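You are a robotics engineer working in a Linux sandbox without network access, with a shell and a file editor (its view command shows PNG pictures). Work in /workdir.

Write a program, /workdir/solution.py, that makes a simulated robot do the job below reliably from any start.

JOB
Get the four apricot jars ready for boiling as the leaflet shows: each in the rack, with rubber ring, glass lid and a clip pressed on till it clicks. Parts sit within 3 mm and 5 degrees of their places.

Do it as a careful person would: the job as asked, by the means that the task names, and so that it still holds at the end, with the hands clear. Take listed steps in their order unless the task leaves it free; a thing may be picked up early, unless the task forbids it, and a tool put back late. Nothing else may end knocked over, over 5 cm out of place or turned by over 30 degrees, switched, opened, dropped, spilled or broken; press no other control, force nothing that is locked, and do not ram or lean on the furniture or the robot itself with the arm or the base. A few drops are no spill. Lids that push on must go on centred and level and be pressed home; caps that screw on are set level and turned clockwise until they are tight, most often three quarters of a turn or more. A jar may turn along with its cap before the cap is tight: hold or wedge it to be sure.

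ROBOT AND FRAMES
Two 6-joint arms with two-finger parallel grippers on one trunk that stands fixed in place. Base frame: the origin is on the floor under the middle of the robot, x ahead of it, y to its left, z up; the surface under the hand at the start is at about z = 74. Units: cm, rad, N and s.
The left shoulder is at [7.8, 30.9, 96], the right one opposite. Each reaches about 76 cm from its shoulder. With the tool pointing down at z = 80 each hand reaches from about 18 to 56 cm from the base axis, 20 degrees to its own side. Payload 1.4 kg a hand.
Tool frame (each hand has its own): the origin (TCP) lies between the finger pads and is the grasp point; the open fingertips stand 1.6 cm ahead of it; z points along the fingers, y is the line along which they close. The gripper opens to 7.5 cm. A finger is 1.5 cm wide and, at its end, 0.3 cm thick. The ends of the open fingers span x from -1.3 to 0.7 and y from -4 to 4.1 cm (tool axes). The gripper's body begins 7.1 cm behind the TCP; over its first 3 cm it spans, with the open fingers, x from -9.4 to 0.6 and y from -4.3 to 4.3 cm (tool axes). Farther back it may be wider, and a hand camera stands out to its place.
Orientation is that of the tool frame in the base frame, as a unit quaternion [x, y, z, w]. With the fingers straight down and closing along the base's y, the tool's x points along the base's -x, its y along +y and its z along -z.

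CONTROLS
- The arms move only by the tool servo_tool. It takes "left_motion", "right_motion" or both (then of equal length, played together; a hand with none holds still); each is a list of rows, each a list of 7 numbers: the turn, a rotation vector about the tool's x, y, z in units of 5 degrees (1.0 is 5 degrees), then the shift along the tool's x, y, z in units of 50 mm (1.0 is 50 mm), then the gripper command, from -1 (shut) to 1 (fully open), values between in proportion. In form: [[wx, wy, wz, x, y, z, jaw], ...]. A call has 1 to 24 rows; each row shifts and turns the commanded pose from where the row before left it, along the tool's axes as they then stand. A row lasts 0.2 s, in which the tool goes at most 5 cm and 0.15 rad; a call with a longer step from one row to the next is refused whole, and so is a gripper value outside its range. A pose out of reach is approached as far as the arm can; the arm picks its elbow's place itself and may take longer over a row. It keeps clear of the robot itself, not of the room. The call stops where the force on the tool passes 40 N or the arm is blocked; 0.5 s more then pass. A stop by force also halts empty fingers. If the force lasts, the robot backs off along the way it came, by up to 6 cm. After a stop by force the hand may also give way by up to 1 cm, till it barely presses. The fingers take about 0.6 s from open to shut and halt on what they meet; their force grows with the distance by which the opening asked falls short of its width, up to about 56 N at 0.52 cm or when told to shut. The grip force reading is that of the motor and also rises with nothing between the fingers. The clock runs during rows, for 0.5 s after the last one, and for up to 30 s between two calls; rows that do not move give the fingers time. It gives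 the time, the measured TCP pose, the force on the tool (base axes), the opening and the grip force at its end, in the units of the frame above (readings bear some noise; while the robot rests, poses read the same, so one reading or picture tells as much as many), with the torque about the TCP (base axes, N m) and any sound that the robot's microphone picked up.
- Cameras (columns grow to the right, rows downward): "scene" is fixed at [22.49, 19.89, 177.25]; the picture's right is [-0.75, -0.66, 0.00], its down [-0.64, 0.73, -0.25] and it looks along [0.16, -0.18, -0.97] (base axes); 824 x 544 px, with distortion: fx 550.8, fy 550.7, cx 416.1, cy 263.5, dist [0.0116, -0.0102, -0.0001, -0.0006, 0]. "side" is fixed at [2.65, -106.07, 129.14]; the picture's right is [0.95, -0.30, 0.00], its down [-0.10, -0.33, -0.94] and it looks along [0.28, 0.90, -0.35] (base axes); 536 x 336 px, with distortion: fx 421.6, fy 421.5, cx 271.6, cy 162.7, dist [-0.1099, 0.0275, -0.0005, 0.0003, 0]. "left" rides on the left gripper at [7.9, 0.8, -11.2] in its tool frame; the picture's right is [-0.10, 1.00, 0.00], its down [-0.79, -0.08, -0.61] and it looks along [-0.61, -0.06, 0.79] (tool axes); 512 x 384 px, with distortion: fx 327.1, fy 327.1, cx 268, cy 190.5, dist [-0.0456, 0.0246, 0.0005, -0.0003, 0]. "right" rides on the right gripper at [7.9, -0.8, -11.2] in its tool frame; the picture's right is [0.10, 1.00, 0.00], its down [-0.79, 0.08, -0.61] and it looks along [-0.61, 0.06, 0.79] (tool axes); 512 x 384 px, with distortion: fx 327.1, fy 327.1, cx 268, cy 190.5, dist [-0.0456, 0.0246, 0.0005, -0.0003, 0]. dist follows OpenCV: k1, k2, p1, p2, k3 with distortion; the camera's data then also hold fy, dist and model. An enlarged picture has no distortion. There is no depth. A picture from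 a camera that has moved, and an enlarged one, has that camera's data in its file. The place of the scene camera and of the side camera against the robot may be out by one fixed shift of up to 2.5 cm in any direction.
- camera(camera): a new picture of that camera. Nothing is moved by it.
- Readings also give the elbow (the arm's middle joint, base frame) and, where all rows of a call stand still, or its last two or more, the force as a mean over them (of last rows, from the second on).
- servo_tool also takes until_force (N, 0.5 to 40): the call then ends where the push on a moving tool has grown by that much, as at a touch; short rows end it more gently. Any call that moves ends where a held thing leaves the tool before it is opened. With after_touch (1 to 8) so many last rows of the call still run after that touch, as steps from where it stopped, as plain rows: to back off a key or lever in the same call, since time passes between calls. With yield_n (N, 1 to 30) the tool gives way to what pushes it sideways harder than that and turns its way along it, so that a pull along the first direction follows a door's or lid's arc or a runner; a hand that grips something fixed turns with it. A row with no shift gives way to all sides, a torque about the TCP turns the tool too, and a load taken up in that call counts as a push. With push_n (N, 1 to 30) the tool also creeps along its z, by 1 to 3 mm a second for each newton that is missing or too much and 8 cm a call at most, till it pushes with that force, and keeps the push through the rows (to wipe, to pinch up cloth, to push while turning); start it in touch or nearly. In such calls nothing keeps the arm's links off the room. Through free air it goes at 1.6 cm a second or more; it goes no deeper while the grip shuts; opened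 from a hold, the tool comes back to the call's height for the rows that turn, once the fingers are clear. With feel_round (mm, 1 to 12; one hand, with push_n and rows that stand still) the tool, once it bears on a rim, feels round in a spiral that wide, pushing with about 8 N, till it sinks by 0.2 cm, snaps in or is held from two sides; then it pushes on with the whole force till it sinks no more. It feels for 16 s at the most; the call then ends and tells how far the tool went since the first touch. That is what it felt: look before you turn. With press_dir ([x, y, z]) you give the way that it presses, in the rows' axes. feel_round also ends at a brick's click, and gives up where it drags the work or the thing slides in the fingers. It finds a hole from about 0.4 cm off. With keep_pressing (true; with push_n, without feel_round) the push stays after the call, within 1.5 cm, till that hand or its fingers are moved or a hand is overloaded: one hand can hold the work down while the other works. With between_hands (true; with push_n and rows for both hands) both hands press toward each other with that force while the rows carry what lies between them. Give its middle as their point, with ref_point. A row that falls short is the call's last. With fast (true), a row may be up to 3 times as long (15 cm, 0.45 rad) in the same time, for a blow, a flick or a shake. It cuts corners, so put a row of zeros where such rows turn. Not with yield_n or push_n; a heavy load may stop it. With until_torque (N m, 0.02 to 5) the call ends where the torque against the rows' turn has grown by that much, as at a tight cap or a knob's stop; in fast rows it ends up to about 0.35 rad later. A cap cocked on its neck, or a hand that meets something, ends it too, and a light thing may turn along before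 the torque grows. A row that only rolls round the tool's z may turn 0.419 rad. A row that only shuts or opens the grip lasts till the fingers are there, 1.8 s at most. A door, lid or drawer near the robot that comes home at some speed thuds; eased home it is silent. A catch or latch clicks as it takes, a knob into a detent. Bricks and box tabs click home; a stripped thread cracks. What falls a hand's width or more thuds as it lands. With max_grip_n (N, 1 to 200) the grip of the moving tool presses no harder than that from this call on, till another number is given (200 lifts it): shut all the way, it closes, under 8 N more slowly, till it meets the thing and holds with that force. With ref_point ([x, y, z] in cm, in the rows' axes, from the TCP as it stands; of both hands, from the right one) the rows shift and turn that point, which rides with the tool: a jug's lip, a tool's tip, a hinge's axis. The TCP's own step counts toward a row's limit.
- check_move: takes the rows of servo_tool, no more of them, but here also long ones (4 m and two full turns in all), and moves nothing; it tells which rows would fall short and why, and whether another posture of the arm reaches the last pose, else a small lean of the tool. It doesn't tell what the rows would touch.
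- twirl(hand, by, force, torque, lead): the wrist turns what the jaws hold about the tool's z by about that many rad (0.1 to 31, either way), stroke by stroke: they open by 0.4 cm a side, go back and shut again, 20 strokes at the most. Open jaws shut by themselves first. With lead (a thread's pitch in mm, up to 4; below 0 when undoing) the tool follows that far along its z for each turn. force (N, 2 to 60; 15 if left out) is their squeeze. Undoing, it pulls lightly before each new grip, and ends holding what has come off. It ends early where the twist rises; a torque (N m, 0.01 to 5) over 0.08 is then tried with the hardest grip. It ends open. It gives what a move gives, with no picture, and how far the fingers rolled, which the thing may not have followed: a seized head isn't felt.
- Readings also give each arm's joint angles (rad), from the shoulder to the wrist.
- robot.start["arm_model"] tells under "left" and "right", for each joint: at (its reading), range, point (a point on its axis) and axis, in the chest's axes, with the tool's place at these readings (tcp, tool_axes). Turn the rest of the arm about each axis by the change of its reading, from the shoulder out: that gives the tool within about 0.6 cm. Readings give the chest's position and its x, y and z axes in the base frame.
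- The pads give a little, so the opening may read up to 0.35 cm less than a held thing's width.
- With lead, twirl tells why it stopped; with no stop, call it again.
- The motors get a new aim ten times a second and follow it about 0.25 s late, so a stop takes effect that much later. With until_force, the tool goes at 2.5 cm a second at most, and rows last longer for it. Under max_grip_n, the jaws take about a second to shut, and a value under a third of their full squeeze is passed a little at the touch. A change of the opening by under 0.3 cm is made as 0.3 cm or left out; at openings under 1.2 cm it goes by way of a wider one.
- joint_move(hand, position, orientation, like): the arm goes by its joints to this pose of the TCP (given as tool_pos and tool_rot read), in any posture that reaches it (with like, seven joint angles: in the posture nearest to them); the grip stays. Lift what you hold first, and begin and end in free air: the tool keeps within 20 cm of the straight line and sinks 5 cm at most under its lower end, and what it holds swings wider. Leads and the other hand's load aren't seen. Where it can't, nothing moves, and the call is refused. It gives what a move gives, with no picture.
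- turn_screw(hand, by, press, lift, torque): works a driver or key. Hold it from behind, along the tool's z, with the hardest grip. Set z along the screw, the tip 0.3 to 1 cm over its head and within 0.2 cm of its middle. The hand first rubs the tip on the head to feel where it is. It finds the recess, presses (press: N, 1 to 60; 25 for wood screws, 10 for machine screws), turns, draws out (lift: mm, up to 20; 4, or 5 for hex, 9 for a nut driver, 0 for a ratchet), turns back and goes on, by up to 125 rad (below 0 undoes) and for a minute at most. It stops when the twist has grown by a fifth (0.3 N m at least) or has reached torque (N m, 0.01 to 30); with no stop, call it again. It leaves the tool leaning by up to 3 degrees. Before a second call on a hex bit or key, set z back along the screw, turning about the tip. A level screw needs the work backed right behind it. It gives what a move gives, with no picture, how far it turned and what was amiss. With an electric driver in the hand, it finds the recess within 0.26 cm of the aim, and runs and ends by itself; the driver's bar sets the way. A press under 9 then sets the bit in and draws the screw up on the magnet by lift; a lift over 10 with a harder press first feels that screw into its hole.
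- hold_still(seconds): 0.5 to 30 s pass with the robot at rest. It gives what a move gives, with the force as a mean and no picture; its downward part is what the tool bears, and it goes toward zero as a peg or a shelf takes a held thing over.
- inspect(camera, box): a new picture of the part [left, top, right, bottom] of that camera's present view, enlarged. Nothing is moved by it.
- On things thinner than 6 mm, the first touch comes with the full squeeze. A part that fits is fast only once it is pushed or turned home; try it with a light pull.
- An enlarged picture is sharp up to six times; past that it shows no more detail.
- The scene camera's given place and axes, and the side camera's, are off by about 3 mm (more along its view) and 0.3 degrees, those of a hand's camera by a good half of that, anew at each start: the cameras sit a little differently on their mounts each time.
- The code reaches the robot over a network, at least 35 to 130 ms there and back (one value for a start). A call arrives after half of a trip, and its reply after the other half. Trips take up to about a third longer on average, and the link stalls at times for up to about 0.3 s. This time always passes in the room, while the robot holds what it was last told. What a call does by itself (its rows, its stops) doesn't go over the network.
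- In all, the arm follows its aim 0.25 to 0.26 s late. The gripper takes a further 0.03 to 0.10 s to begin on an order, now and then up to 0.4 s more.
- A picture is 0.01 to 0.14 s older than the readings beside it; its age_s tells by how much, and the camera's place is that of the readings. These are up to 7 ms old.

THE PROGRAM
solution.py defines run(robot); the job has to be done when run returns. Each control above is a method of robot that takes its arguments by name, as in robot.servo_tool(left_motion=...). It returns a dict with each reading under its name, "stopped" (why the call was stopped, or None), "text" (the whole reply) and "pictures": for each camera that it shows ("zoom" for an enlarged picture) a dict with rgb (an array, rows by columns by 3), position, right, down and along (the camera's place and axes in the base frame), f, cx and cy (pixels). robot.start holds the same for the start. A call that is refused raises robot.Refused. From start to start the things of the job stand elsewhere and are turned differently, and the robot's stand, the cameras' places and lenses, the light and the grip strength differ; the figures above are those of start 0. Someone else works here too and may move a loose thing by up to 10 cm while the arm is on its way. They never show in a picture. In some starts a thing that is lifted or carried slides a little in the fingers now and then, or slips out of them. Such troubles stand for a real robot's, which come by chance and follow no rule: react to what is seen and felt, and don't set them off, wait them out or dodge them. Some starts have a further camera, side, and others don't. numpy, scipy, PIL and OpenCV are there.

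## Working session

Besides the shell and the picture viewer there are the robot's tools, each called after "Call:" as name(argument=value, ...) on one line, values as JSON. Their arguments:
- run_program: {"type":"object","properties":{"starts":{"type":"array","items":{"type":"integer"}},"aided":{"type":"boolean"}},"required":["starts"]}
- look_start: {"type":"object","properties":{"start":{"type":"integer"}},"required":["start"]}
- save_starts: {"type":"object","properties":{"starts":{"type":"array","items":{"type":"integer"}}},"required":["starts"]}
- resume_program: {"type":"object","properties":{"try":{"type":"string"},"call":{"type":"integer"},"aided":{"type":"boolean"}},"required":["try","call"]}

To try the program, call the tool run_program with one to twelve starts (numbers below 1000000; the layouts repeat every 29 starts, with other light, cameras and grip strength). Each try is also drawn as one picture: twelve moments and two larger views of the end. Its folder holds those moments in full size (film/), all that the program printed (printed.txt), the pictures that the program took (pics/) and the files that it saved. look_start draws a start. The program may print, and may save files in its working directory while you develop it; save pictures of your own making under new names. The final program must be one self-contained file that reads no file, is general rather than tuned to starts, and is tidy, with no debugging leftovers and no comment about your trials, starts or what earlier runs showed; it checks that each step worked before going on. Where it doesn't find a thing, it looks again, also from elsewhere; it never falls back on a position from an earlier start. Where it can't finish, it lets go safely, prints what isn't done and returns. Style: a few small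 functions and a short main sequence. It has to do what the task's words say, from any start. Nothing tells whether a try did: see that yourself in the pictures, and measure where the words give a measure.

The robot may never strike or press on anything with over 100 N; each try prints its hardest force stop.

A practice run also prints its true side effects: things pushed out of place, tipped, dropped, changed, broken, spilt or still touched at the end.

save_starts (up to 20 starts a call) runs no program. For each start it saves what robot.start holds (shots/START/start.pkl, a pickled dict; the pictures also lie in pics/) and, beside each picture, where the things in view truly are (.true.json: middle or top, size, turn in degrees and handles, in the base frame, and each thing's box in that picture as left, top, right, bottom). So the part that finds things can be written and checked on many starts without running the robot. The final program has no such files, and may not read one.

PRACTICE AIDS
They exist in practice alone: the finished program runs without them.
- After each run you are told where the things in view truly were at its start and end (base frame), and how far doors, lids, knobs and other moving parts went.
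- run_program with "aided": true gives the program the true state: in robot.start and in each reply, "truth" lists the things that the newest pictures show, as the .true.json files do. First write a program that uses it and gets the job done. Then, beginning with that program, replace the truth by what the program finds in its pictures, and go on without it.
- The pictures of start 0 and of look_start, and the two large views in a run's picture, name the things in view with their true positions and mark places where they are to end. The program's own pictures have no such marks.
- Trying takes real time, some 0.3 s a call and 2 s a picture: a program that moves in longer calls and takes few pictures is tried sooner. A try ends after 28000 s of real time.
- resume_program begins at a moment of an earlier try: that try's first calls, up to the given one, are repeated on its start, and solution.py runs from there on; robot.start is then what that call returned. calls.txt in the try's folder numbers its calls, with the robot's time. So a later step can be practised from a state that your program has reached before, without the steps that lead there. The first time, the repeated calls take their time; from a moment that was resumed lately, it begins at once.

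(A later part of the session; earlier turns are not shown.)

```bash
cd /workdir && wc -l runs/064_start1023/log.txt && awk '{print}' runs/064_start1023/log.txt | sed -n 1,260p | cut -c1-200 | tail -190; ls runs/064_start1023/cp | tr '\n' ' '
```

```text
991 runs/064_start1023/log.txt
 216   see pick       ring s0.75 d [-0.03 -0.   -0.01] r2 tilt 28.6 err [ 0.12  0.11 -0.04] T 29 
 225   lowered miss [-0.35  0.14 -0.55] [-0.6  0.4 -0.1] F [-0.8, 0.4, -0.1]
 226   MISSED width 0.0 F [0.4, -0.7, -0.9]
 228 TROUBLE/PRINT the fingers missed a ring
 235 rack [53.08 13.69 74.9 ] 90.2 [1.38 1.2  0.  ]
 247 SURVEY [('jar', 0, 0), ('ring', 4, 0), ('lid', 4, 0), ('clip', 4, 0)]
 248 NUDGE ring [56.77  9.03 83.09] tilt 24.6 uphill -35 ('left', 'yaw 46 lean 27')
 252   see approach   ring s0.77 d [ 0.27  0.09 -0.36] r16 tilt 32.2 err [ 0.05  0.13 -0.17] T 32 
 252 PLAN ring 0 left [57.   9.1 82.7] tilt 32 yaw -117 lean 33 r9.6 to [58.1  8.7 82.6] yaw 0 lean 26 t 373 cpu 27
 256   see approach   ring s0.55 d [-0.19 -0.25 -0.01] r3 tilt 31.6 err [-0.14 -0.12 -0.18] T 32 
 258   see pick       ring s0.52 d [-0.04  0.09  0.07] r2 tilt 31.8 err [-0.18 -0.03 -0.11] T 32 
 264   lowered miss [-0.04  0.01 -0.58] [ 0.3  0.1 -0.1] F [0.5, 0.6, -0.7]
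 265   MISSED width 0.0 F [-1.9, 1.6, -1.3]
 267 TROUBLE/PRINT the fingers missed a ring
 275 rack [53.08 13.7  74.9 ] 90.2 [1.38 1.2  0.  ]
 287 SURVEY [('jar', 0, 0), ('ring', 4, 0), ('lid', 4, 0), ('clip', 4, 0)]
 288 PLAN ring 0 left [57.   9.  83.1] tilt 27 yaw -10 lean 52 r9.4 to [58.1  8.7 82.6] yaw 2 lean 26 t 425 cpu 33
 292   see approach   ring s0.77 d [ 0.24 -0.01 -0.11] r3 tilt 28.9 err [0.11 0.06 0.05] T 29 
 301   lowered miss [-0.   -0.09  0.01] [-1.   0.6 -0.3] F [0.7, -0.3, -0.4]
 309   see open_gap   ring s0.10 d [ 3.49 -1.28  0.21] r2 tilt 29.5 NONE
 309 TROUBLE/PRINT a ring is not where it was seen
 316 rack [53.08 13.7  74.9 ] 90.2 [1.38 1.2  0.  ]
 317   id ring False s0.23 [57.81  8.85 82.53] tilt 1
 329   id ring False s0.11 [ 16.14 -52.19  75.79] tilt 22
 330   id ring False s0.10 [ 16.19 -51.67  75.78] tilt 16
 331   id ring False s0.10 [ 16.13 -52.16  75.81] tilt 22
 332   id ring False s0.18 [42.29 44.72 76.59] tilt 20
 333   id ring False s0.18 [42.21 44.86 76.58] tilt 19
 334   id ring False s0.17 [42.22 44.87 76.53] tilt 20
 335   id ring False s0.10 [ 79.15 -33.73  75.79] tilt 12
 336   id ring False s0.07 [ 31.96 -17.04  76.61] tilt 13
 337   id ring False s0.06 [46.29  1.5  75.79] tilt 12
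 338   id ring False s0.06 [32.13 34.01 76.6 ] tilt 14
 339   id ring False s0.12 [ 79.24 -31.58  75.83] tilt 16
 340   id ring False s0.05 [58.24 32.16 76.59] tilt 13
 340 SURVEY [('jar', 0, 0), ('ring', 3, 1), ('lid', 4, 0), ('clip', 4, 0)]
 344   id ring False s0.11 [ 26.59 -13.18  75.82] tilt 16
 345   id ring False s0.08 [22.39 -9.88 75.77] tilt 9
 346   id ring False s0.10 [42.44 42.3  76.64] tilt 11
 347   id ring False s0.13 [38.77 42.64 76.63] tilt 12
 348   id ring False s0.07 [ 31.21 -15.77  76.61] tilt 16
 349   id ring False s0.06 [ 32.4  -10.59  76.59] tilt 9
 350   id ring False s0.05 [ 31.39 -12.85  75.96] tilt 4
 351   id ring False s0.09 [31.44 36.77 76.64] tilt 14
 351 SCAN right [17. -4. 95.] [('jar', 0, 0), ('ring', 3, 1), ('lid', 4, 0), ('clip', 4, 0)]
 354   id ring False s-0.00 [ 15.01 -51.26  75.8 ] tilt 13
 355   id ring False s-0.00 [ 15.01 -51.26  75.8 ] tilt 13
 356   id ring False s-0.00 [ 15.   -51.25  75.8 ] tilt 13
 357   id ring False s-0.00 [ 15.01 -51.25  75.8 ] tilt 13
 358   id ring False s0.05 [ 42.08 -33.68  75.81] tilt 14
 359   id ring False s0.04 [ 43.23 -28.61  75.18] tilt 2
 360   id ring False s0.04 [ 43.7 -29.8  75.8] tilt 15
 361   id ring False s0.07 [ 43.12 -13.3   76.58] tilt 19
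 361 SCAN right [ 38. -25.  88.] [('jar', 0, 0), ('ring', 3, 1), ('lid', 4, 0), ('clip', 4, 0)]
 364   id ring False s-0.00 [ 23.56 -44.58  75.8 ] tilt 13
 365   id ring False s-0.00 [ 23.57 -44.59  75.8 ] tilt 13
 366   id ring False s0.08 [85.72 31.31 75.86] tilt 22
 367   id ring False s0.07 [74.76 24.27 75.76] tilt 16
 368   id ring False s0.05 [ 59.36 -25.45  75.8 ] tilt 11
 369   id ring False s0.07 [56.23 -9.24 76.5 ] tilt 16
 370   id ring False s0.05 [ 54.93 -22.81  75.76] tilt 11
 371   id ring False s0.07 [ 66.47 -24.79  75.84] tilt 9
 371 SCAN right [ 49. -19.  88.] [('jar', 0, 0), ('ring', 3, 1), ('lid', 4, 0), ('clip', 4, 0)]
 376   id ring False s-0.00 [ 13.85 -47.34  75.8 ] tilt 13
 377   id ring False s-0.00 [ 13.85 -47.34  75.8 ] tilt 13
 378   id ring False s0.18 [76.12 18.21 75.83] tilt 16
 379   id ring False s0.20 [76.65 19.31 75.81] tilt 16
 380   id ring False s0.20 [76.5 19.1 75.8] tilt 16
 381   id ring False s0.19 [76.59 19.31 75.82] tilt 16
 382   id ring False s0.17 [77.99 16.73 75.85] tilt 8
 383   id ring False s0.19 [76.55 19.33 75.84] tilt 16
 383 SCAN left [33. 12. 95.] [('jar', 0, 0), ('ring', 3, 1), ('lid', 4, 0), ('clip', 4, 0)]
 386   id ring False s0.20 [77.74 30.22 75.28] tilt 4
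 387   id ring False s0.13 [86.26 26.46 75.83] tilt 17
 388   id ring False s0.11 [59.41  6.9  75.04] tilt 7
 389   id ring False s0.12 [59.24  7.07 75.16] tilt 7
 390   id ring False s0.19 [77.76 30.38 75.78] tilt 13
 391   id ring False s0.19 [77.37 30.45 75.76] tilt 9
 392   id ring False s0.19 [77.7  30.37 75.79] tilt 13
 393   id ring False s0.17 [76.11 29.47 75.85] tilt 11
 393 SCAN left [50. 32. 88.] [('jar', 0, 0), ('ring', 3, 1), ('lid', 4, 0), ('clip', 4, 0)]
 396   id ring False s-0.00 [ 13.8  -45.71  75.8 ] tilt 13
 397   id ring False s-0.00 [ 13.8  -45.73  75.8 ] tilt 13
 398   id ring False s0.19 [41.87 45.35 76.65] tilt 15
 399   id ring False s0.15 [42.12 45.73 76.55] tilt 20
 400   id ring False s0.05 [28.76 40.88 75.79] tilt 18
 401   id ring False s0.05 [32.77 34.74 75.76] tilt 11
 402   id ring False s0.07 [32.86 40.78 75.16] tilt 3
 403   id ring False s0.05 [28.79 30.06 75.8 ] tilt 17
 403 SCAN left [40. 45. 88.] [('jar', 0, 0), ('ring', 3, 1), ('lid', 4, 0), ('clip', 4, 0)]
 403 PLAN ring 0 left [50.5 44.6 75.9] tilt 0 yaw 8 lean 26 r10.3 to [58.1  8.7 82.6] yaw -49 lean 26 t 537 cpu 65
 406   see approach   ring s0.79 d [-0.01  0.38 -0.03] r1 tilt 0.3 err [-0.08  0.39 -0.02] T 0 
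 410   lowered miss [-0.05  0.04 -0.08] [0.1 0.2 0. ] F [-0.1, 1.0, -0.1]
 417   see open_gap   ring s0.73 d [ 0.14 -0.51  0.05] r3 tilt 0.4 err [0.06 0.38 0.03] T 0 
 423   lowered miss [-0.06 -0.03 -0.02] [-0.4 -0.   0.1] F [0.2, -0.8, -1.0]
 424   hold left 0.54 miss [-0.01 -0.09 -0.03]
 427   load ring #0 s0.68 (0.68) w0.54 d [-0.14 -0.09  0.08] r [-1.  0. -1.] tilt 4.5 err [ 0.31 -0.09  0.05] T 4
 428   see true_seat  jar  s0.65 d [ 0.2  -0.03  0.13] r5 tilt 0.1 err [ 0.2  -0.12  0.13] T 0 
 428   seat d [ 0.19 -0.03  0.13]
 435   lowered miss [ 0.16 -0.12 -0.1 ] [-0.9  0.  -0.2] F [-2.5, 1.5, -0.9]
 438   see install    ring s0.77 d [-0.02  0.01  0.48] r13 tilt 12.9 err [ 0.27 -0.2   0.06] T 13 
 438   ASKEW ring
 438 NUDGE ring [58.26  8.7  83.16] tilt 12.9 uphill -28 ('left', 'yaw 46 lean 37')
 442   see approach   ring s0.76 d [-0.22  0.45 -0.07] r1 tilt 12.4 err [ 0.05  0.24 -0.01] T 13 
 452   lowered miss [0.07 0.   0.02] [-1.4  0.4  0. ] F [0.2, 0.1, 0.7]
 460   see approach   ring s0.17 d [-0.8  -0.65 -0.05] r60 tilt 5.3 NONE
 460 TROUBLE/PRINT a ring is not where it was seen
 467 rack [53.08 13.7  74.9 ] 90.2 [1.38 1.2  0.  ]
 468   id ring False s0.25 [58.01  8.84 82.56] tilt 0
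 479   id ring False s0.10 [ 16.18 -51.63  75.83] tilt 16
 480   id ring False s0.10 [ 16.13 -52.16  75.82] tilt 22
 481   id ring False s0.10 [ 16.13 -52.13  75.81] tilt 21
 482   id ring False s0.19 [42.37 44.41 76.58] tilt 20
 483   id ring False s0.17 [50.07 43.82 76.59] tilt 18
 484   id ring False s0.16 [42.37 44.63 76.56] tilt 2
 485   id ring False s0.07 [ 31.94 -17.01  76.61] tilt 14
 486   id ring False s0.09 [ 79.19 -33.79  75.78] tilt 11
 487   id ring False s0.07 [32.1  33.78 76.6 ] tilt 18
 488   id ring False s0.06 [46.47  1.46 75.78] tilt 16
 489   id ring False s0.07 [ 32.06 -17.35  75.82] tilt 16
 490   id ring False s0.11 [ 79.33 -31.67  75.82] tilt 20
 490 SURVEY [('jar', 0, 0), ('ring', 2, 2), ('lid', 4, 0), ('clip', 4, 0)]
 494   id ring False s-0.00 [ 14.73 -51.31  75.15] tilt 0
 495   id ring False s-0.00 [ 14.76 -51.24  75.8 ] tilt 13
 496   id ring False s0.10 [40.8  40.79 76.59] tilt 12
 497   id ring False s0.13 [39.04 42.56 76.67] tilt 12
 498   id ring False s0.10 [ 27.01 -12.36  75.08] tilt 2
 499   id ring False s0.07 [ 31.3  -15.98  76.63] tilt 12
 500   id ring False s0.10 [ 26.63 -13.24  75.8 ] tilt 19
 501   id ring False s0.11 [26.91 -8.53 75.16] tilt 4
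 501 SCAN right [17. -4. 95.] [('jar', 0, 0), ('ring', 2, 2), ('lid', 4, 0), ('clip', 4, 0)]
 504   id ring False s-0.00 [ 15.   -51.29  75.8 ] tilt 13
 505   id ring False s-0.00 [ 15.01 -51.28  75.8 ] tilt 13
 506   id ring False s-0.00 [ 15.   -51.28  75.8 ] tilt 13
 507   id ring False s-0.00 [ 15.01 -51.27  75.8 ] tilt 13
 508   id ring False s0.06 [ 42.76 -33.79  75.17] tilt 4
 509   id ring False s0.05 [ 42.26 -33.77  75.81] tilt 15
 510   id ring False s0.07 [ 48.73 -34.45  75.79] tilt 14
 511   id ring False s0.04 [ 42.73 -28.47  75.78] tilt 13
 511 SCAN right [ 38. -25.  88.] [('jar', 0, 0), ('ring', 2, 2), ('lid', 4, 0), ('clip', 4, 0)]
 514   id ring False s-0.00 [ 23.75 -44.49  75.8 ] tilt 13
 515   id ring False s-0.00 [ 23.75 -44.5   75.8 ] tilt 13
 516   id ring False s0.08 [85.49 31.22 75.9 ] tilt 23
 517   id ring False s0.07 [74.52 24.3  75.81] tilt 14
 518   id ring False s0.05 [ 59.44 -25.63  75.84] tilt 16
 519   id ring False s0.07 [56.55 -9.27 76.64] tilt 19
 520   id ring False s0.05 [ 54.76 -22.85  75.75] tilt 11
 521   id ring False s0.07 [ 66.82 -24.88  75.77] tilt 9
 521 SCAN right [ 49. -19.  88.] [('jar', 0, 0), ('ring', 2, 2), ('lid', 4, 0), ('clip', 4, 0)]
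 526   id ring False s-0.00 [ 13.87 -47.36  75.8 ] tilt 13
 527   id ring False s-0.00 [ 13.88 -47.36  75.8 ] tilt 13
 528   id ring False s-0.00 [ 13.84 -47.41  75.15] tilt 0
 529   id ring False s-0.00 [ 13.87 -47.36  75.8 ] tilt 13
 530   id ring False s0.07 [ 32.4  -16.32  75.95] tilt 2
 531   id ring False s0.06 [ 32.4  -16.26  75.94] tilt 1
 532   id ring False s0.05 [ 32.17 -19.65  75.66] tilt 22
 533   id ring False s0.07 [49.6  27.17 75.8 ] tilt 17
 533 SCAN left [33. 12. 95.] [('jar', 0, 0), ('ring', 2, 2), ('lid', 4, 0), ('clip', 4, 0)]
 536   id ring False s-0.00 [ 16.1  -42.82  75.8 ] tilt 13
 537   id ring False s-0.00 [ 16.1  -42.82  75.8 ] tilt 13
 538   id ring False s0.18 [79.45 16.72 75.12] tilt 11
 539   id ring False s0.18 [78.3  16.09 75.04] tilt 7
 540   id ring False s0.09 [66.63 33.42 75.8 ] tilt 12
 541   id ring False s0.10 [49.03 22.85 75.68] tilt 14
 542   id ring False s0.11 [46.9  21.92 75.79] tilt 17
 543   id ring False s0.11 [66.93 27.74 75.89] tilt 17
 543 SCAN left [50. 32. 88.] [('jar', 0, 0), ('ring', 2, 2), ('lid', 4, 0), ('clip', 4, 0)]
 546   id ring False s-0.00 [ 13.87 -45.49  75.8 ] tilt 13
 547   id ring False s-0.00 [ 13.87 -45.49  75.8 ] tilt 13
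 548   id ring False s0.19 [42.   45.07 76.71] tilt 15
 549   id ring False s0.15 [42.33 45.37 76.45] tilt 18
 550   id ring False s0.06 [34.26 29.17 75.78] tilt 15
 551   id ring False s0.06 [34.89 35.63 76.61] tilt 17
 552   id ring False s0.06 [33.71 30.54 76.58] tilt 11
 553   id ring False s0.06 [34.89 35.6  76.61] tilt 16
 553 SCAN left [40. 45. 88.] [('jar', 0, 0), ('ring', 2, 2), ('lid', 4, 0), ('clip', 4, 0)]
 553 PLAN ring 0 left [58.3 43.6 76. ] tilt 0 yaw -16 lean 31 r10.3 to [58.1  8.7 82.6] yaw -13 lean 32 t 694 cpu 98
 556   see approach   ring s0.77 d [0.05 0.4  0.  ] r2 tilt 0.1 err [-0.01  0.34  0.06] T 0 
 560   lowered miss [0.07 0.   0.18] [ 0.9 -0.2 -0.2] F [-1.5, -0.4, 1.0]
 567   see open_gap   ring s0.71 d [-0.   -0.55  0.02] r0 tilt 0.5 err [-0.01  0.3   0.08] T 0 
 573   lowered miss [ 0.07 -0.09 -0.23] [-0.   0.2 -0.1] F [1.4, 0.1, -0.9]
 574   hold left 0.51 miss [ 0.15 -0.13 -0.21]
 577   load ring #0 s0.67 (0.67) w0.48 d [ 0.13 -0.05 -0.03] r [-4.  0. -1.] tilt 3.7 err [ 0.37 -0.02  0.09] T 3
 578   see true_seat  jar  s0.53 d [0.62 0.03 0.23] r4 tilt 1.0 err [ 0.37 -0.08  0.23] T 0 
 578   seat d [ 0.49 -0.03  0.23]
 585   lowered miss [-0.1   0.04 -0.16] [-1.1  0.9 -0.1] F [3.8, -2.4, 1.4]
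 588   see install    ring s0.70 d [-0.1  -0.05  0.16] r8 tilt 7.7 err [ 0.2  -0.16  0.04] T 8 
 588   ASKEW ring
 588 NUDGE ring [58.48  8.64 82.94] tilt 7.7 uphill 135 None
 588 PLAN ring 0 left [58.5  8.6 82.9] tilt 8 yaw -11 lean 31 r9.7 to [58.1  8.7 82.6] yaw -10 lean 37 t 743 cpu 100
1078.pkl 1168.pkl 121.pkl 1258.pkl 1348.pkl 1438.pkl 145.pkl 1528.pkl 1618.pkl 173.pkl 206.pkl 248.pkl 252.pkl 288.pkl 403.pkl 438.pkl 553.pkl 588.pkl 64.pkl 702.pkl 816.pkl 819.pkl 822.pkl 825.pkl 828.pkl 831.pkl 845.pkl 883.pkl 898.pkl 94.pkl 988.pkl 
```

```bash
cd /workdir && sed -n 1,72p runs/064_start1023/log.txt | cut -c1-200; awk '$1>=588 && $1<=900' runs/064_start1023/log.txt | grep -v " id " | cut -c1-200
```

```text
   9 rack [53.08 13.7  74.9 ] 90.2 [1.38 1.2  0.  ]
  25 SURVEY [('jar', 4, 0), ('ring', 4, 0), ('lid', 4, 0), ('clip', 4, 0)]
  27 fingers left 0.86 [-0.19 -0.04  0.34]
  30   cal left [41. 18. 95.] [ 1.26  0.38 -0.08] [ 2.97 -5.26  0.5 ] fit [0.1]
  32   cal left [32. 35. 95.] [-0.15 -0.02  0.19] [-0.59  0.11  0.28] fit [0.5 0.4]
  35   cal left [23. 14. 88.] [-0.06  0.12  0.01] [ 0.05  0.28 -0.15] fit [1.4 0.9 1.4]
  37   cal left [53. 14. 88.] [-0.34  0.15 -0.14] [ 0.01 -0.55 -0.03] fit [1.5 1.1 2.3 1.6]
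  39   cal left [27. -1. 88.] [0.08 0.01 0.07] [-0.2  -0.23 -0.01] fit [1.6 1.5 3.2 1.3 2.5]
  42   cal left [53. 20. 88.] [-0.4   0.19 -0.08] [ 0.03 -0.07  0.04] fit [2.6 2.6 3.3 2.6 2.8 3.6]
  44   cal left [41. 21. 88.] [-0.03  0.05  0.06] [ 0.02 -0.04  0.06] fit [2.6 2.7 3.3 2.6 2.9 3.7 1.4]
  47 fingers right 0.75 [-0.06  0.04 -0.09]
  49   cal right [45.  4. 87.] [ 1.52  0.49 -0.55] [ 0.07  2.56 -0.06] fit [0.1]
  51   cal right [32. -7. 88.] [ 0.06 -0.05 -0.17] [-0.23 -0.05  0.09] fit [1.  0.9]
  53   cal right [24.  6. 95.] [ 0.01 -0.01 -0.07] [ 0.23 -0.03 -0.13] fit [1.  1.  0.4]
  55   cal right [ 45. -15.  88.] [-0.03  0.01  0.03] [ 0.01 -0.04  0.09] fit [1.3 0.8 0.5 0.9]
  57   cal right [ 53. -16.  88.] [-0.04 -0.05  0.02] [-0.01 -0.08 -0.05] fit [1.4 0.8 0.6 1.1 1. ]
  60   cal right [23. 13. 95.] [-0.07  0.03  0.01] [-0.1  -0.03 -0.  ] fit [1.5 0.7 0.6 1.2 1.1 1.1]
  62   cal right [31. -7. 88.] [0.01 0.   0.  ] [0.05 0.04 0.01] fit [1.4 0.7 0.6 1.2 1.2 1.2 0.6]
  64 PLAN jar 0 left [41.8 35.5 79.9] tilt 1 yaw 16 lean 32 r9.4 to [58.1  8.7 74.9] yaw -30 lean 32 t 116 cpu 12
  67   see approach   jar  s0.47 d [ 0.21  0.38 -0.36] r1 tilt 1.0 err [0.02 0.35 0.11] T 0 
  72   lowered miss [0.03 0.06 0.21] [ 0.2 -0.4  0.2] F [-0.9, 0.7, 1.2]
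  73   hold left 5.64 miss [-0.    0.07  0.19]
  77   load jar #0 s0.50 (0.50) w5.64 d [-0.03 -0.01  0.1 ] r [-2.  0. -3.] tilt 2.0 err [ 0.08 -0.01  0.03] T 1
  79   seat d [ 0.05 -0.1  -0.02]
  81   load jar #0 s0.47 (0.47) w5.64 d [ 0.01 -0.   -0.01] r [-0. -0. -0.] tilt 2.9 err [ 0.25 -0.12  0.02] T 2
  91   lowered miss [-0.3   0.09 -0.27] [0.6 0.5 0.2] F [0.8, 0.7, -1.1]
  94   see install    jar  s0.53 d [0.23 0.04 0.08] r1 tilt 0.7 err [0.15 0.06 0.06] T 0 
  94   DONE jar true off [ 0.08 -0.12 -0.  ] tilt 0 yaw 
  94 PLAN jar 2 left [49.5 35.  79.9] tilt 1 yaw 2 lean 21 r9.8 to [58.1 18.7 74.9] yaw -15 lean 20 t 161 cpu 14
  97   see approach   jar  s0.60 d [ 0.18  0.19 -0.44] r1 tilt 0.5 err [-0.04  0.15  0.03] T 0 
 105   lowered miss [ 0.11 -0.01 -0.07] [-0.   0.3 -0.1] F [-0.8, -0.4, -0.1]
 106   hold left 5.64 miss [ 0.11 -0.02 -0.08]
 109   load jar #0 s0.48 (0.48) w5.64 d [-0.1   0.   -0.02] r [-1. -1. -1.] tilt 5.4 err [0.13 0.15 0.04] T 4
 111   seat d [ 0.07  0.04 -0.04]
 113   load jar #0 s0.49 (0.49) w5.64 d [ 0.01 -0.   -0.02] r [ 0. -0. -0.] tilt 4.0 err [0.27 0.05 0.14] T 3
 118   lowered miss [-0.22  0.08 -0.43] [1.5 0.2 0. ] F [2.9, -1.3, -2.3]
 121   see install    jar  s0.50 d [ 0.29 -0.05  0.11] r2 tilt 0.7 err [0.4  0.11 0.07] T 0 
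 121   DONE jar true off [-0.08 -0.12 -0.  ] tilt 0 yaw 
 121 PLAN jar 1 left [34.1 36.  79.9] tilt 1 yaw 1 lean 21 r9.8 to [48.1  8.7 74.9] yaw -30 lean 20 t 199 cpu 16
 125   see approach   jar  s0.67 d [ 0.16  0.29 -0.43] r3 tilt 0.7 err [0.03 0.24 0.04] T 0 
 133   lowered miss [0.13 0.04 0.1 ] [ 0.  -1.6 -0.1] F [0.2, 0.0, -0.2]
 134   hold left 5.63 miss [0.19 0.05 0.12]
 137   load jar #0 s0.52 (0.52) w5.63 d [-0.05 -0.    0.  ] r [-0. -0.  0.] tilt 3.1 err [-0.01 -0.01  0.05] T 2
 138   seat d [ 0.05 -0.04  0.01]
 142   lowered miss [-0.05 -0.02 -0.18] [0.6 0.7 0. ] F [-2.0, 1.0, 0.9]
 145   see install    jar  s0.51 d [ 0.12  0.06 -0.01] r1 tilt 0.8 err [0.13 0.01 0.  ] T 0 
 145   DONE jar true off [-0.02  0.02 -0.  ] tilt 0 yaw 
 145 PLAN jar 3 left [67.3 41.5 78.6] tilt 1 yaw 1 lean 44 r9.1 to [48.1 18.7 74.9] yaw -15 lean 43 t 234 cpu 17
 148   see approach   jar  s0.61 d [0.06 0.24 0.14] r3 tilt 1.0 err [0.04 0.23 0.13] T 0 
 155   lowered miss [-0.01 -0.06  0.3 ] [ 1.3  0.1 -0.2] F [-3.7, -0.3, 0.1]
 156   hold left 5.66 miss [ 0.04 -0.04  0.41]
 159   load jar #0 s0.42 (0.42) w5.66 d [-0.11 -0.01  0.12] r [-2.  2. -2.] tilt 0.2 err [0.15 0.04 0.06] T 1
 160   seat d [0.1  0.08 0.06]
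 169   lowered miss [-0.17  0.03 -0.24] [-0.3  0.6 -0.1] F [1.5, -0.5, -3.4]
 173   see install    jar  s0.42 d [ 0.23 -0.06 -0.03] r11 tilt 1.1 err [ 0.23 -0.08  0.03] T 0 
 173   DONE jar true off [ 0.02  0.12 -0.  ] tilt 0 yaw 
 173 PLAN ring 0 left [42.6 45.3 75.9] tilt 0 yaw 8 lean 26 r9.5 to [58.1  8.7 82.6] yaw -39 lean 26 t 273 cpu 19
 176   see approach   ring s0.79 d [0.12 0.35 0.04] r4 tilt 0.1 err [0.05 0.36 0.07] T 0 
 179   lowered miss [-0.02 -0.06  0.04] [ 0.2  0.8 -0.3] F [0.4, -1.2, 0.2]
 186   see open_gap   ring s0.75 d [ 0.05 -0.31 -0.04] r3 tilt 0.3 err [-0.    0.35  0.03] T 0 
 191   lowered miss [ 0.05  0.01 -0.2 ] [ 0.2 -0.1  0.1] F [0.1, 0.5, -0.3]
 192   hold left 0.42 miss [-0.41 -0.11 -0.43]
 195   load ring #0 s0.62 (0.62) w0.42 d [-0.54 -0.07 -0.05] r [-5. -2.  0.] tilt 9.1 err [ 0.12 -0.01 -0.05] T 9
 196   see true_seat  jar  s0.52 d [ 0.24 -0.14  0.02] r4 tilt 0.3 err [ 0.13 -0.02  0.02] T 0 
 196   seat d [ 0.19 -0.13  0.02]
 203   lowered miss [ 0.04 -0.02 -0.16] [-0.8  0.5 -0. ] F [2.0, -1.0, -0.2]
 206   see install    ring s0.81 d [-0.1   0.07  0.63] r56 tilt 29.5 err [ 1.   -0.55  0.2 ] T 29 
 206   ASKEW ring
 206 PLAN ring 0 left [58.2  8.6 83.2] tilt 30 yaw 30 lean 48 r9.3 to [58.1  8.7 82.6] yaw -45 lean 26 t 317 cpu 21
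 209   see approach   ring s0.76 d [-0.85  0.66 -0.23] r4 tilt 28.5 err [ 0.15  0.11 -0.03] T 29 
 216   see pick       ring s0.75 d [-0.03 -0.   -0.01] r2 tilt 28.6 err [ 0.12  0.11 -0.04] T 29 
 225   lowered miss [-0.35  0.14 -0.55] [-0.6  0.4 -0.1] F [-0.8, 0.4, -0.1]
 588   see install    ring s0.70 d [-0.1  -0.05  0.16] r8 tilt 7.7 err [ 0.2  -0.16  0.04] T 8 
 588   ASKEW ring
 588 NUDGE ring [58.48  8.64 82.94] tilt 7.7 uphill 135 None
 588 PLAN ring 0 left [58.5  8.6 82.9] tilt 8 yaw -11 lean 31 r9.7 to [58.1  8.7 82.6] yaw -10 lean 37 t 743 cpu 100
 591   see approach   ring s0.71 d [-0.15  0.16 -0.08] r2 tilt 7.7 err [ 0.05 -0.   -0.04] T 8 
 598   lowered miss [-0.03  0.03  0.13] [-0.3  0.3  0.1] F [2.4, -1.3, 0.0]
 605   see open_gap   ring s0.65 d [ 0.05 -0.2   0.01] r2 tilt 7.7 err [ 0.2  -0.   -0.02] T 8 
 610 TROUBLE/PRINT the left hand met something on its way down
 617 rack [53.08 13.7  74.9 ] 90.2 [1.38 1.2  0.  ]
 639 SURVEY [('jar', 0, 0), ('ring', 2, 2), ('lid', 4, 0), ('clip', 4, 0)]
 650 SCAN right [17. -4. 95.] [('jar', 0, 0), ('ring', 2, 2), ('lid', 4, 0), ('clip', 4, 0)]
 660 SCAN right [ 38. -25.  88.] [('jar', 0, 0), ('ring', 2, 2), ('lid', 4, 0), ('clip', 4, 0)]
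 670 SCAN right [ 48. -19.  88.] [('jar', 0, 0), ('ring', 2, 2), ('lid', 4, 0), ('clip', 4, 0)]
 682 SCAN left [33. 12. 95.] [('jar', 0, 0), ('ring', 2, 2), ('lid', 4, 0), ('clip', 4, 0)]
 692 SCAN left [50. 32. 88.] [('jar', 0, 0), ('ring', 2, 2), ('lid', 4, 0), ('clip', 4, 0)]
 702 SCAN left [40. 45. 88.] [('jar', 0, 0), ('ring', 2, 2), ('lid', 4, 0), ('clip', 4, 0)]
 702 NUDGE ring [58.11  8.67 83.13] tilt 7.8 uphill 137 None
 702 PLAN ring 0 left [58.1  8.7 83.1] tilt 8 yaw -11 lean 31 r9.6 to [58.1  8.7 82.6] yaw 18 lean 37 t 851 cpu 133
 705   see approach   ring s0.71 d [ 0.33  0.   -0.25] r1 tilt 7.6 err [ 0.16  0.07 -0.02] T 8 
 711   lowered miss [-0.02 -0.02  0.12] [ 0.6 -0.3 -0.2] F [-1.2, 0.5, 1.1]
 718   see open_gap   ring s0.67 d [-0.08  0.18 -0.03] r1 tilt 7.0 err [ 0.08  0.04 -0.05] T 7 
 724 TROUBLE/PRINT the left hand met something on its way down
 731 rack [53.08 13.7  74.9 ] 90.2 [1.38 1.2  0.  ]
 753 SURVEY [('jar', 0, 0), ('ring', 2, 2), ('lid', 4, 0), ('clip', 4, 0)]
 764 SCAN right [17. -4. 95.] [('jar', 0, 0), ('ring', 2, 2), ('lid', 4, 0), ('clip', 4, 0)]
 774 SCAN right [ 38. -25.  88.] [('jar', 0, 0), ('ring', 2, 2), ('lid', 4, 0), ('clip', 4, 0)]
 784 SCAN right [ 49. -19.  88.] [('jar', 0, 0), ('ring', 2, 2), ('lid', 4, 0), ('clip', 4, 0)]
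 796 SCAN left [33. 12. 95.] [('jar', 0, 0), ('ring', 2, 2), ('lid', 4, 0), ('clip', 4, 0)]
 806 SCAN left [50. 32. 88.] [('jar', 0, 0), ('ring', 2, 2), ('lid', 4, 0), ('clip', 4, 0)]
 816 SCAN left [40. 45. 88.] [('jar', 0, 0), ('ring', 2, 2), ('lid', 4, 0), ('clip', 4, 0)]
 816 NUDGE ring [58.38  8.7  82.61] tilt 6.7 uphill 134 ('left', 'yaw -1 lean 27')
 819   see approach   ring s0.58 d [-1.87  1.09 -2.31] r6 tilt 11.8 err [ 0.23 -1.1   0.1 ] T 89 
 819 PLAN ring 0 left [56.5  9.8 80.3] tilt 12 yaw -28 lean 26 r10.2 to [58.1  8.7 82.6] yaw -30 lean 37 t 975 cpu 166
 822   see approach   ring s0.32 d [0.13 0.67 0.15] r31 tilt 27.9 err [ 0.36 -0.43  0.25] T 89 
 822 PLAN ring 0 left [56.6 10.5 80.4] tilt 28 yaw -78 lean 24 r10.1 to [58.1  8.7 82.6] yaw -15 lean 26 t 979 cpu 167
 825   see approach   ring s0.29 d [ 2.67 -3.33  0.13] r20 tilt 8.3 err [ 1.03 -1.56 -2.32] T 7 
 825 PLAN ring 0 left [59.3  7.1 80.6] tilt 8 yaw -4 lean 30 r9.6 to [58.1  8.7 82.6] yaw -15 lean 26 t 986 cpu 168
 828   see approach   ring s0.29 d [1.67 0.52 0.37] r13 tilt 1.7 
 828 PLAN ring 0 left [61.   7.7 80.9] tilt 2 yaw -11 lean 31 r9.7 to [58.1  8.7 82.6] yaw 12 lean 32 t 992 cpu 169
 831   see approach   ring s0.65 d [-2.47  1.03  1.89] r8 tilt 6.9 err [ 0.22 -0.   -0.06] T 7 
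 831 NUDGE ring [58.51  8.7  82.84] tilt 6.9 uphill 133 ('left', 'yaw -13 lean 26')
 834   see approach   ring s0.78 d [-0.33  0.22 -0.55] r1 tilt 8.0 err [-0.11  0.22 -0.62] T 7 
 838   lowered miss [-0.02 -0.05  0.  ] [-1.2  0.3 -0. ] F [1.8, -0.5, -0.7]
 845   see approach   ring s0.71 d [ 0.42 -0.22  0.28] r9 tilt 0.2 err [ 0.31 -0.1   0.06] T 0 
 845 PLAN ring 2 left [34.7 45.4 75.9] tilt 0 yaw 8 lean 20 r9.7 to [58.1 18.7 82.6] yaw -21 lean 20 t 1016 cpu 170
 848   see approach   ring s0.79 d [0.03 0.34 0.1 ] r2 tilt 0.4 err [-0.01  0.4   0.05] T 0 
 853   lowered miss [0.04 0.02 0.18] [-0.8 -0.4  0.1] F [-2.1, -1.3, -1.2]
 860   see open_gap   ring s0.73 d [ 0.02 -0.36 -0.01] r1 tilt 0.2 err [0.01 0.44 0.04] T 0 
 866   lowered miss [-0.03 -0.03  0.02] [ 0.4 -0.4  0.1] F [-2.5, -0.8, 0.6]
 867   hold left 0.51 miss [-0.06 -0.11 -0.01]
 870   load ring #0 s0.65 (0.65) w0.51 d [-0.21 -0.1   0.16] r [-1. -0. -1.] tilt 6.9 err [ 0.05  0.06 -0.27] T 7
 871   see true_seat  jar  s0.53 d [-0.14  0.05 -0.07] r0 tilt 0.2 err [-0.04  0.16 -0.07] T 0 
 871   seat d [-0.1   0.05 -0.07]
 880   lowered miss [-0.08  0.05 -0.17] [-1.8  0.3  0. ] F [1.4, -0.2, -0.7]
 883   see install    ring s0.76 d [0.4  0.15 0.5 ] r10 tilt 10.0 err [ 0.38  0.11 -0.02] T 10 
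 883   ASKEW ring
 883 NUDGE ring [58.36 18.91 82.98] tilt 10.0 uphill 21 ('left', 'yaw -59 lean 29')
 886   see approach   ring s0.72 d [-0.35 -0.13 -0.05] r3 tilt 9.8 err [ 0.03 -0.02 -0.06] T 10 
 891   lowered miss [-0.04  0.02 -0.1 ] [-0.6  0.2  0.2] F [-0.4, -0.4, -0.3]
 898   see approach   ring s0.66 d [ 0.11 -0.   -0.44] r10 tilt 0.2 err [-0.06 -0.02  0.  ] T 0 
 898 TROUBLE/PRINT no ring is in sight
```

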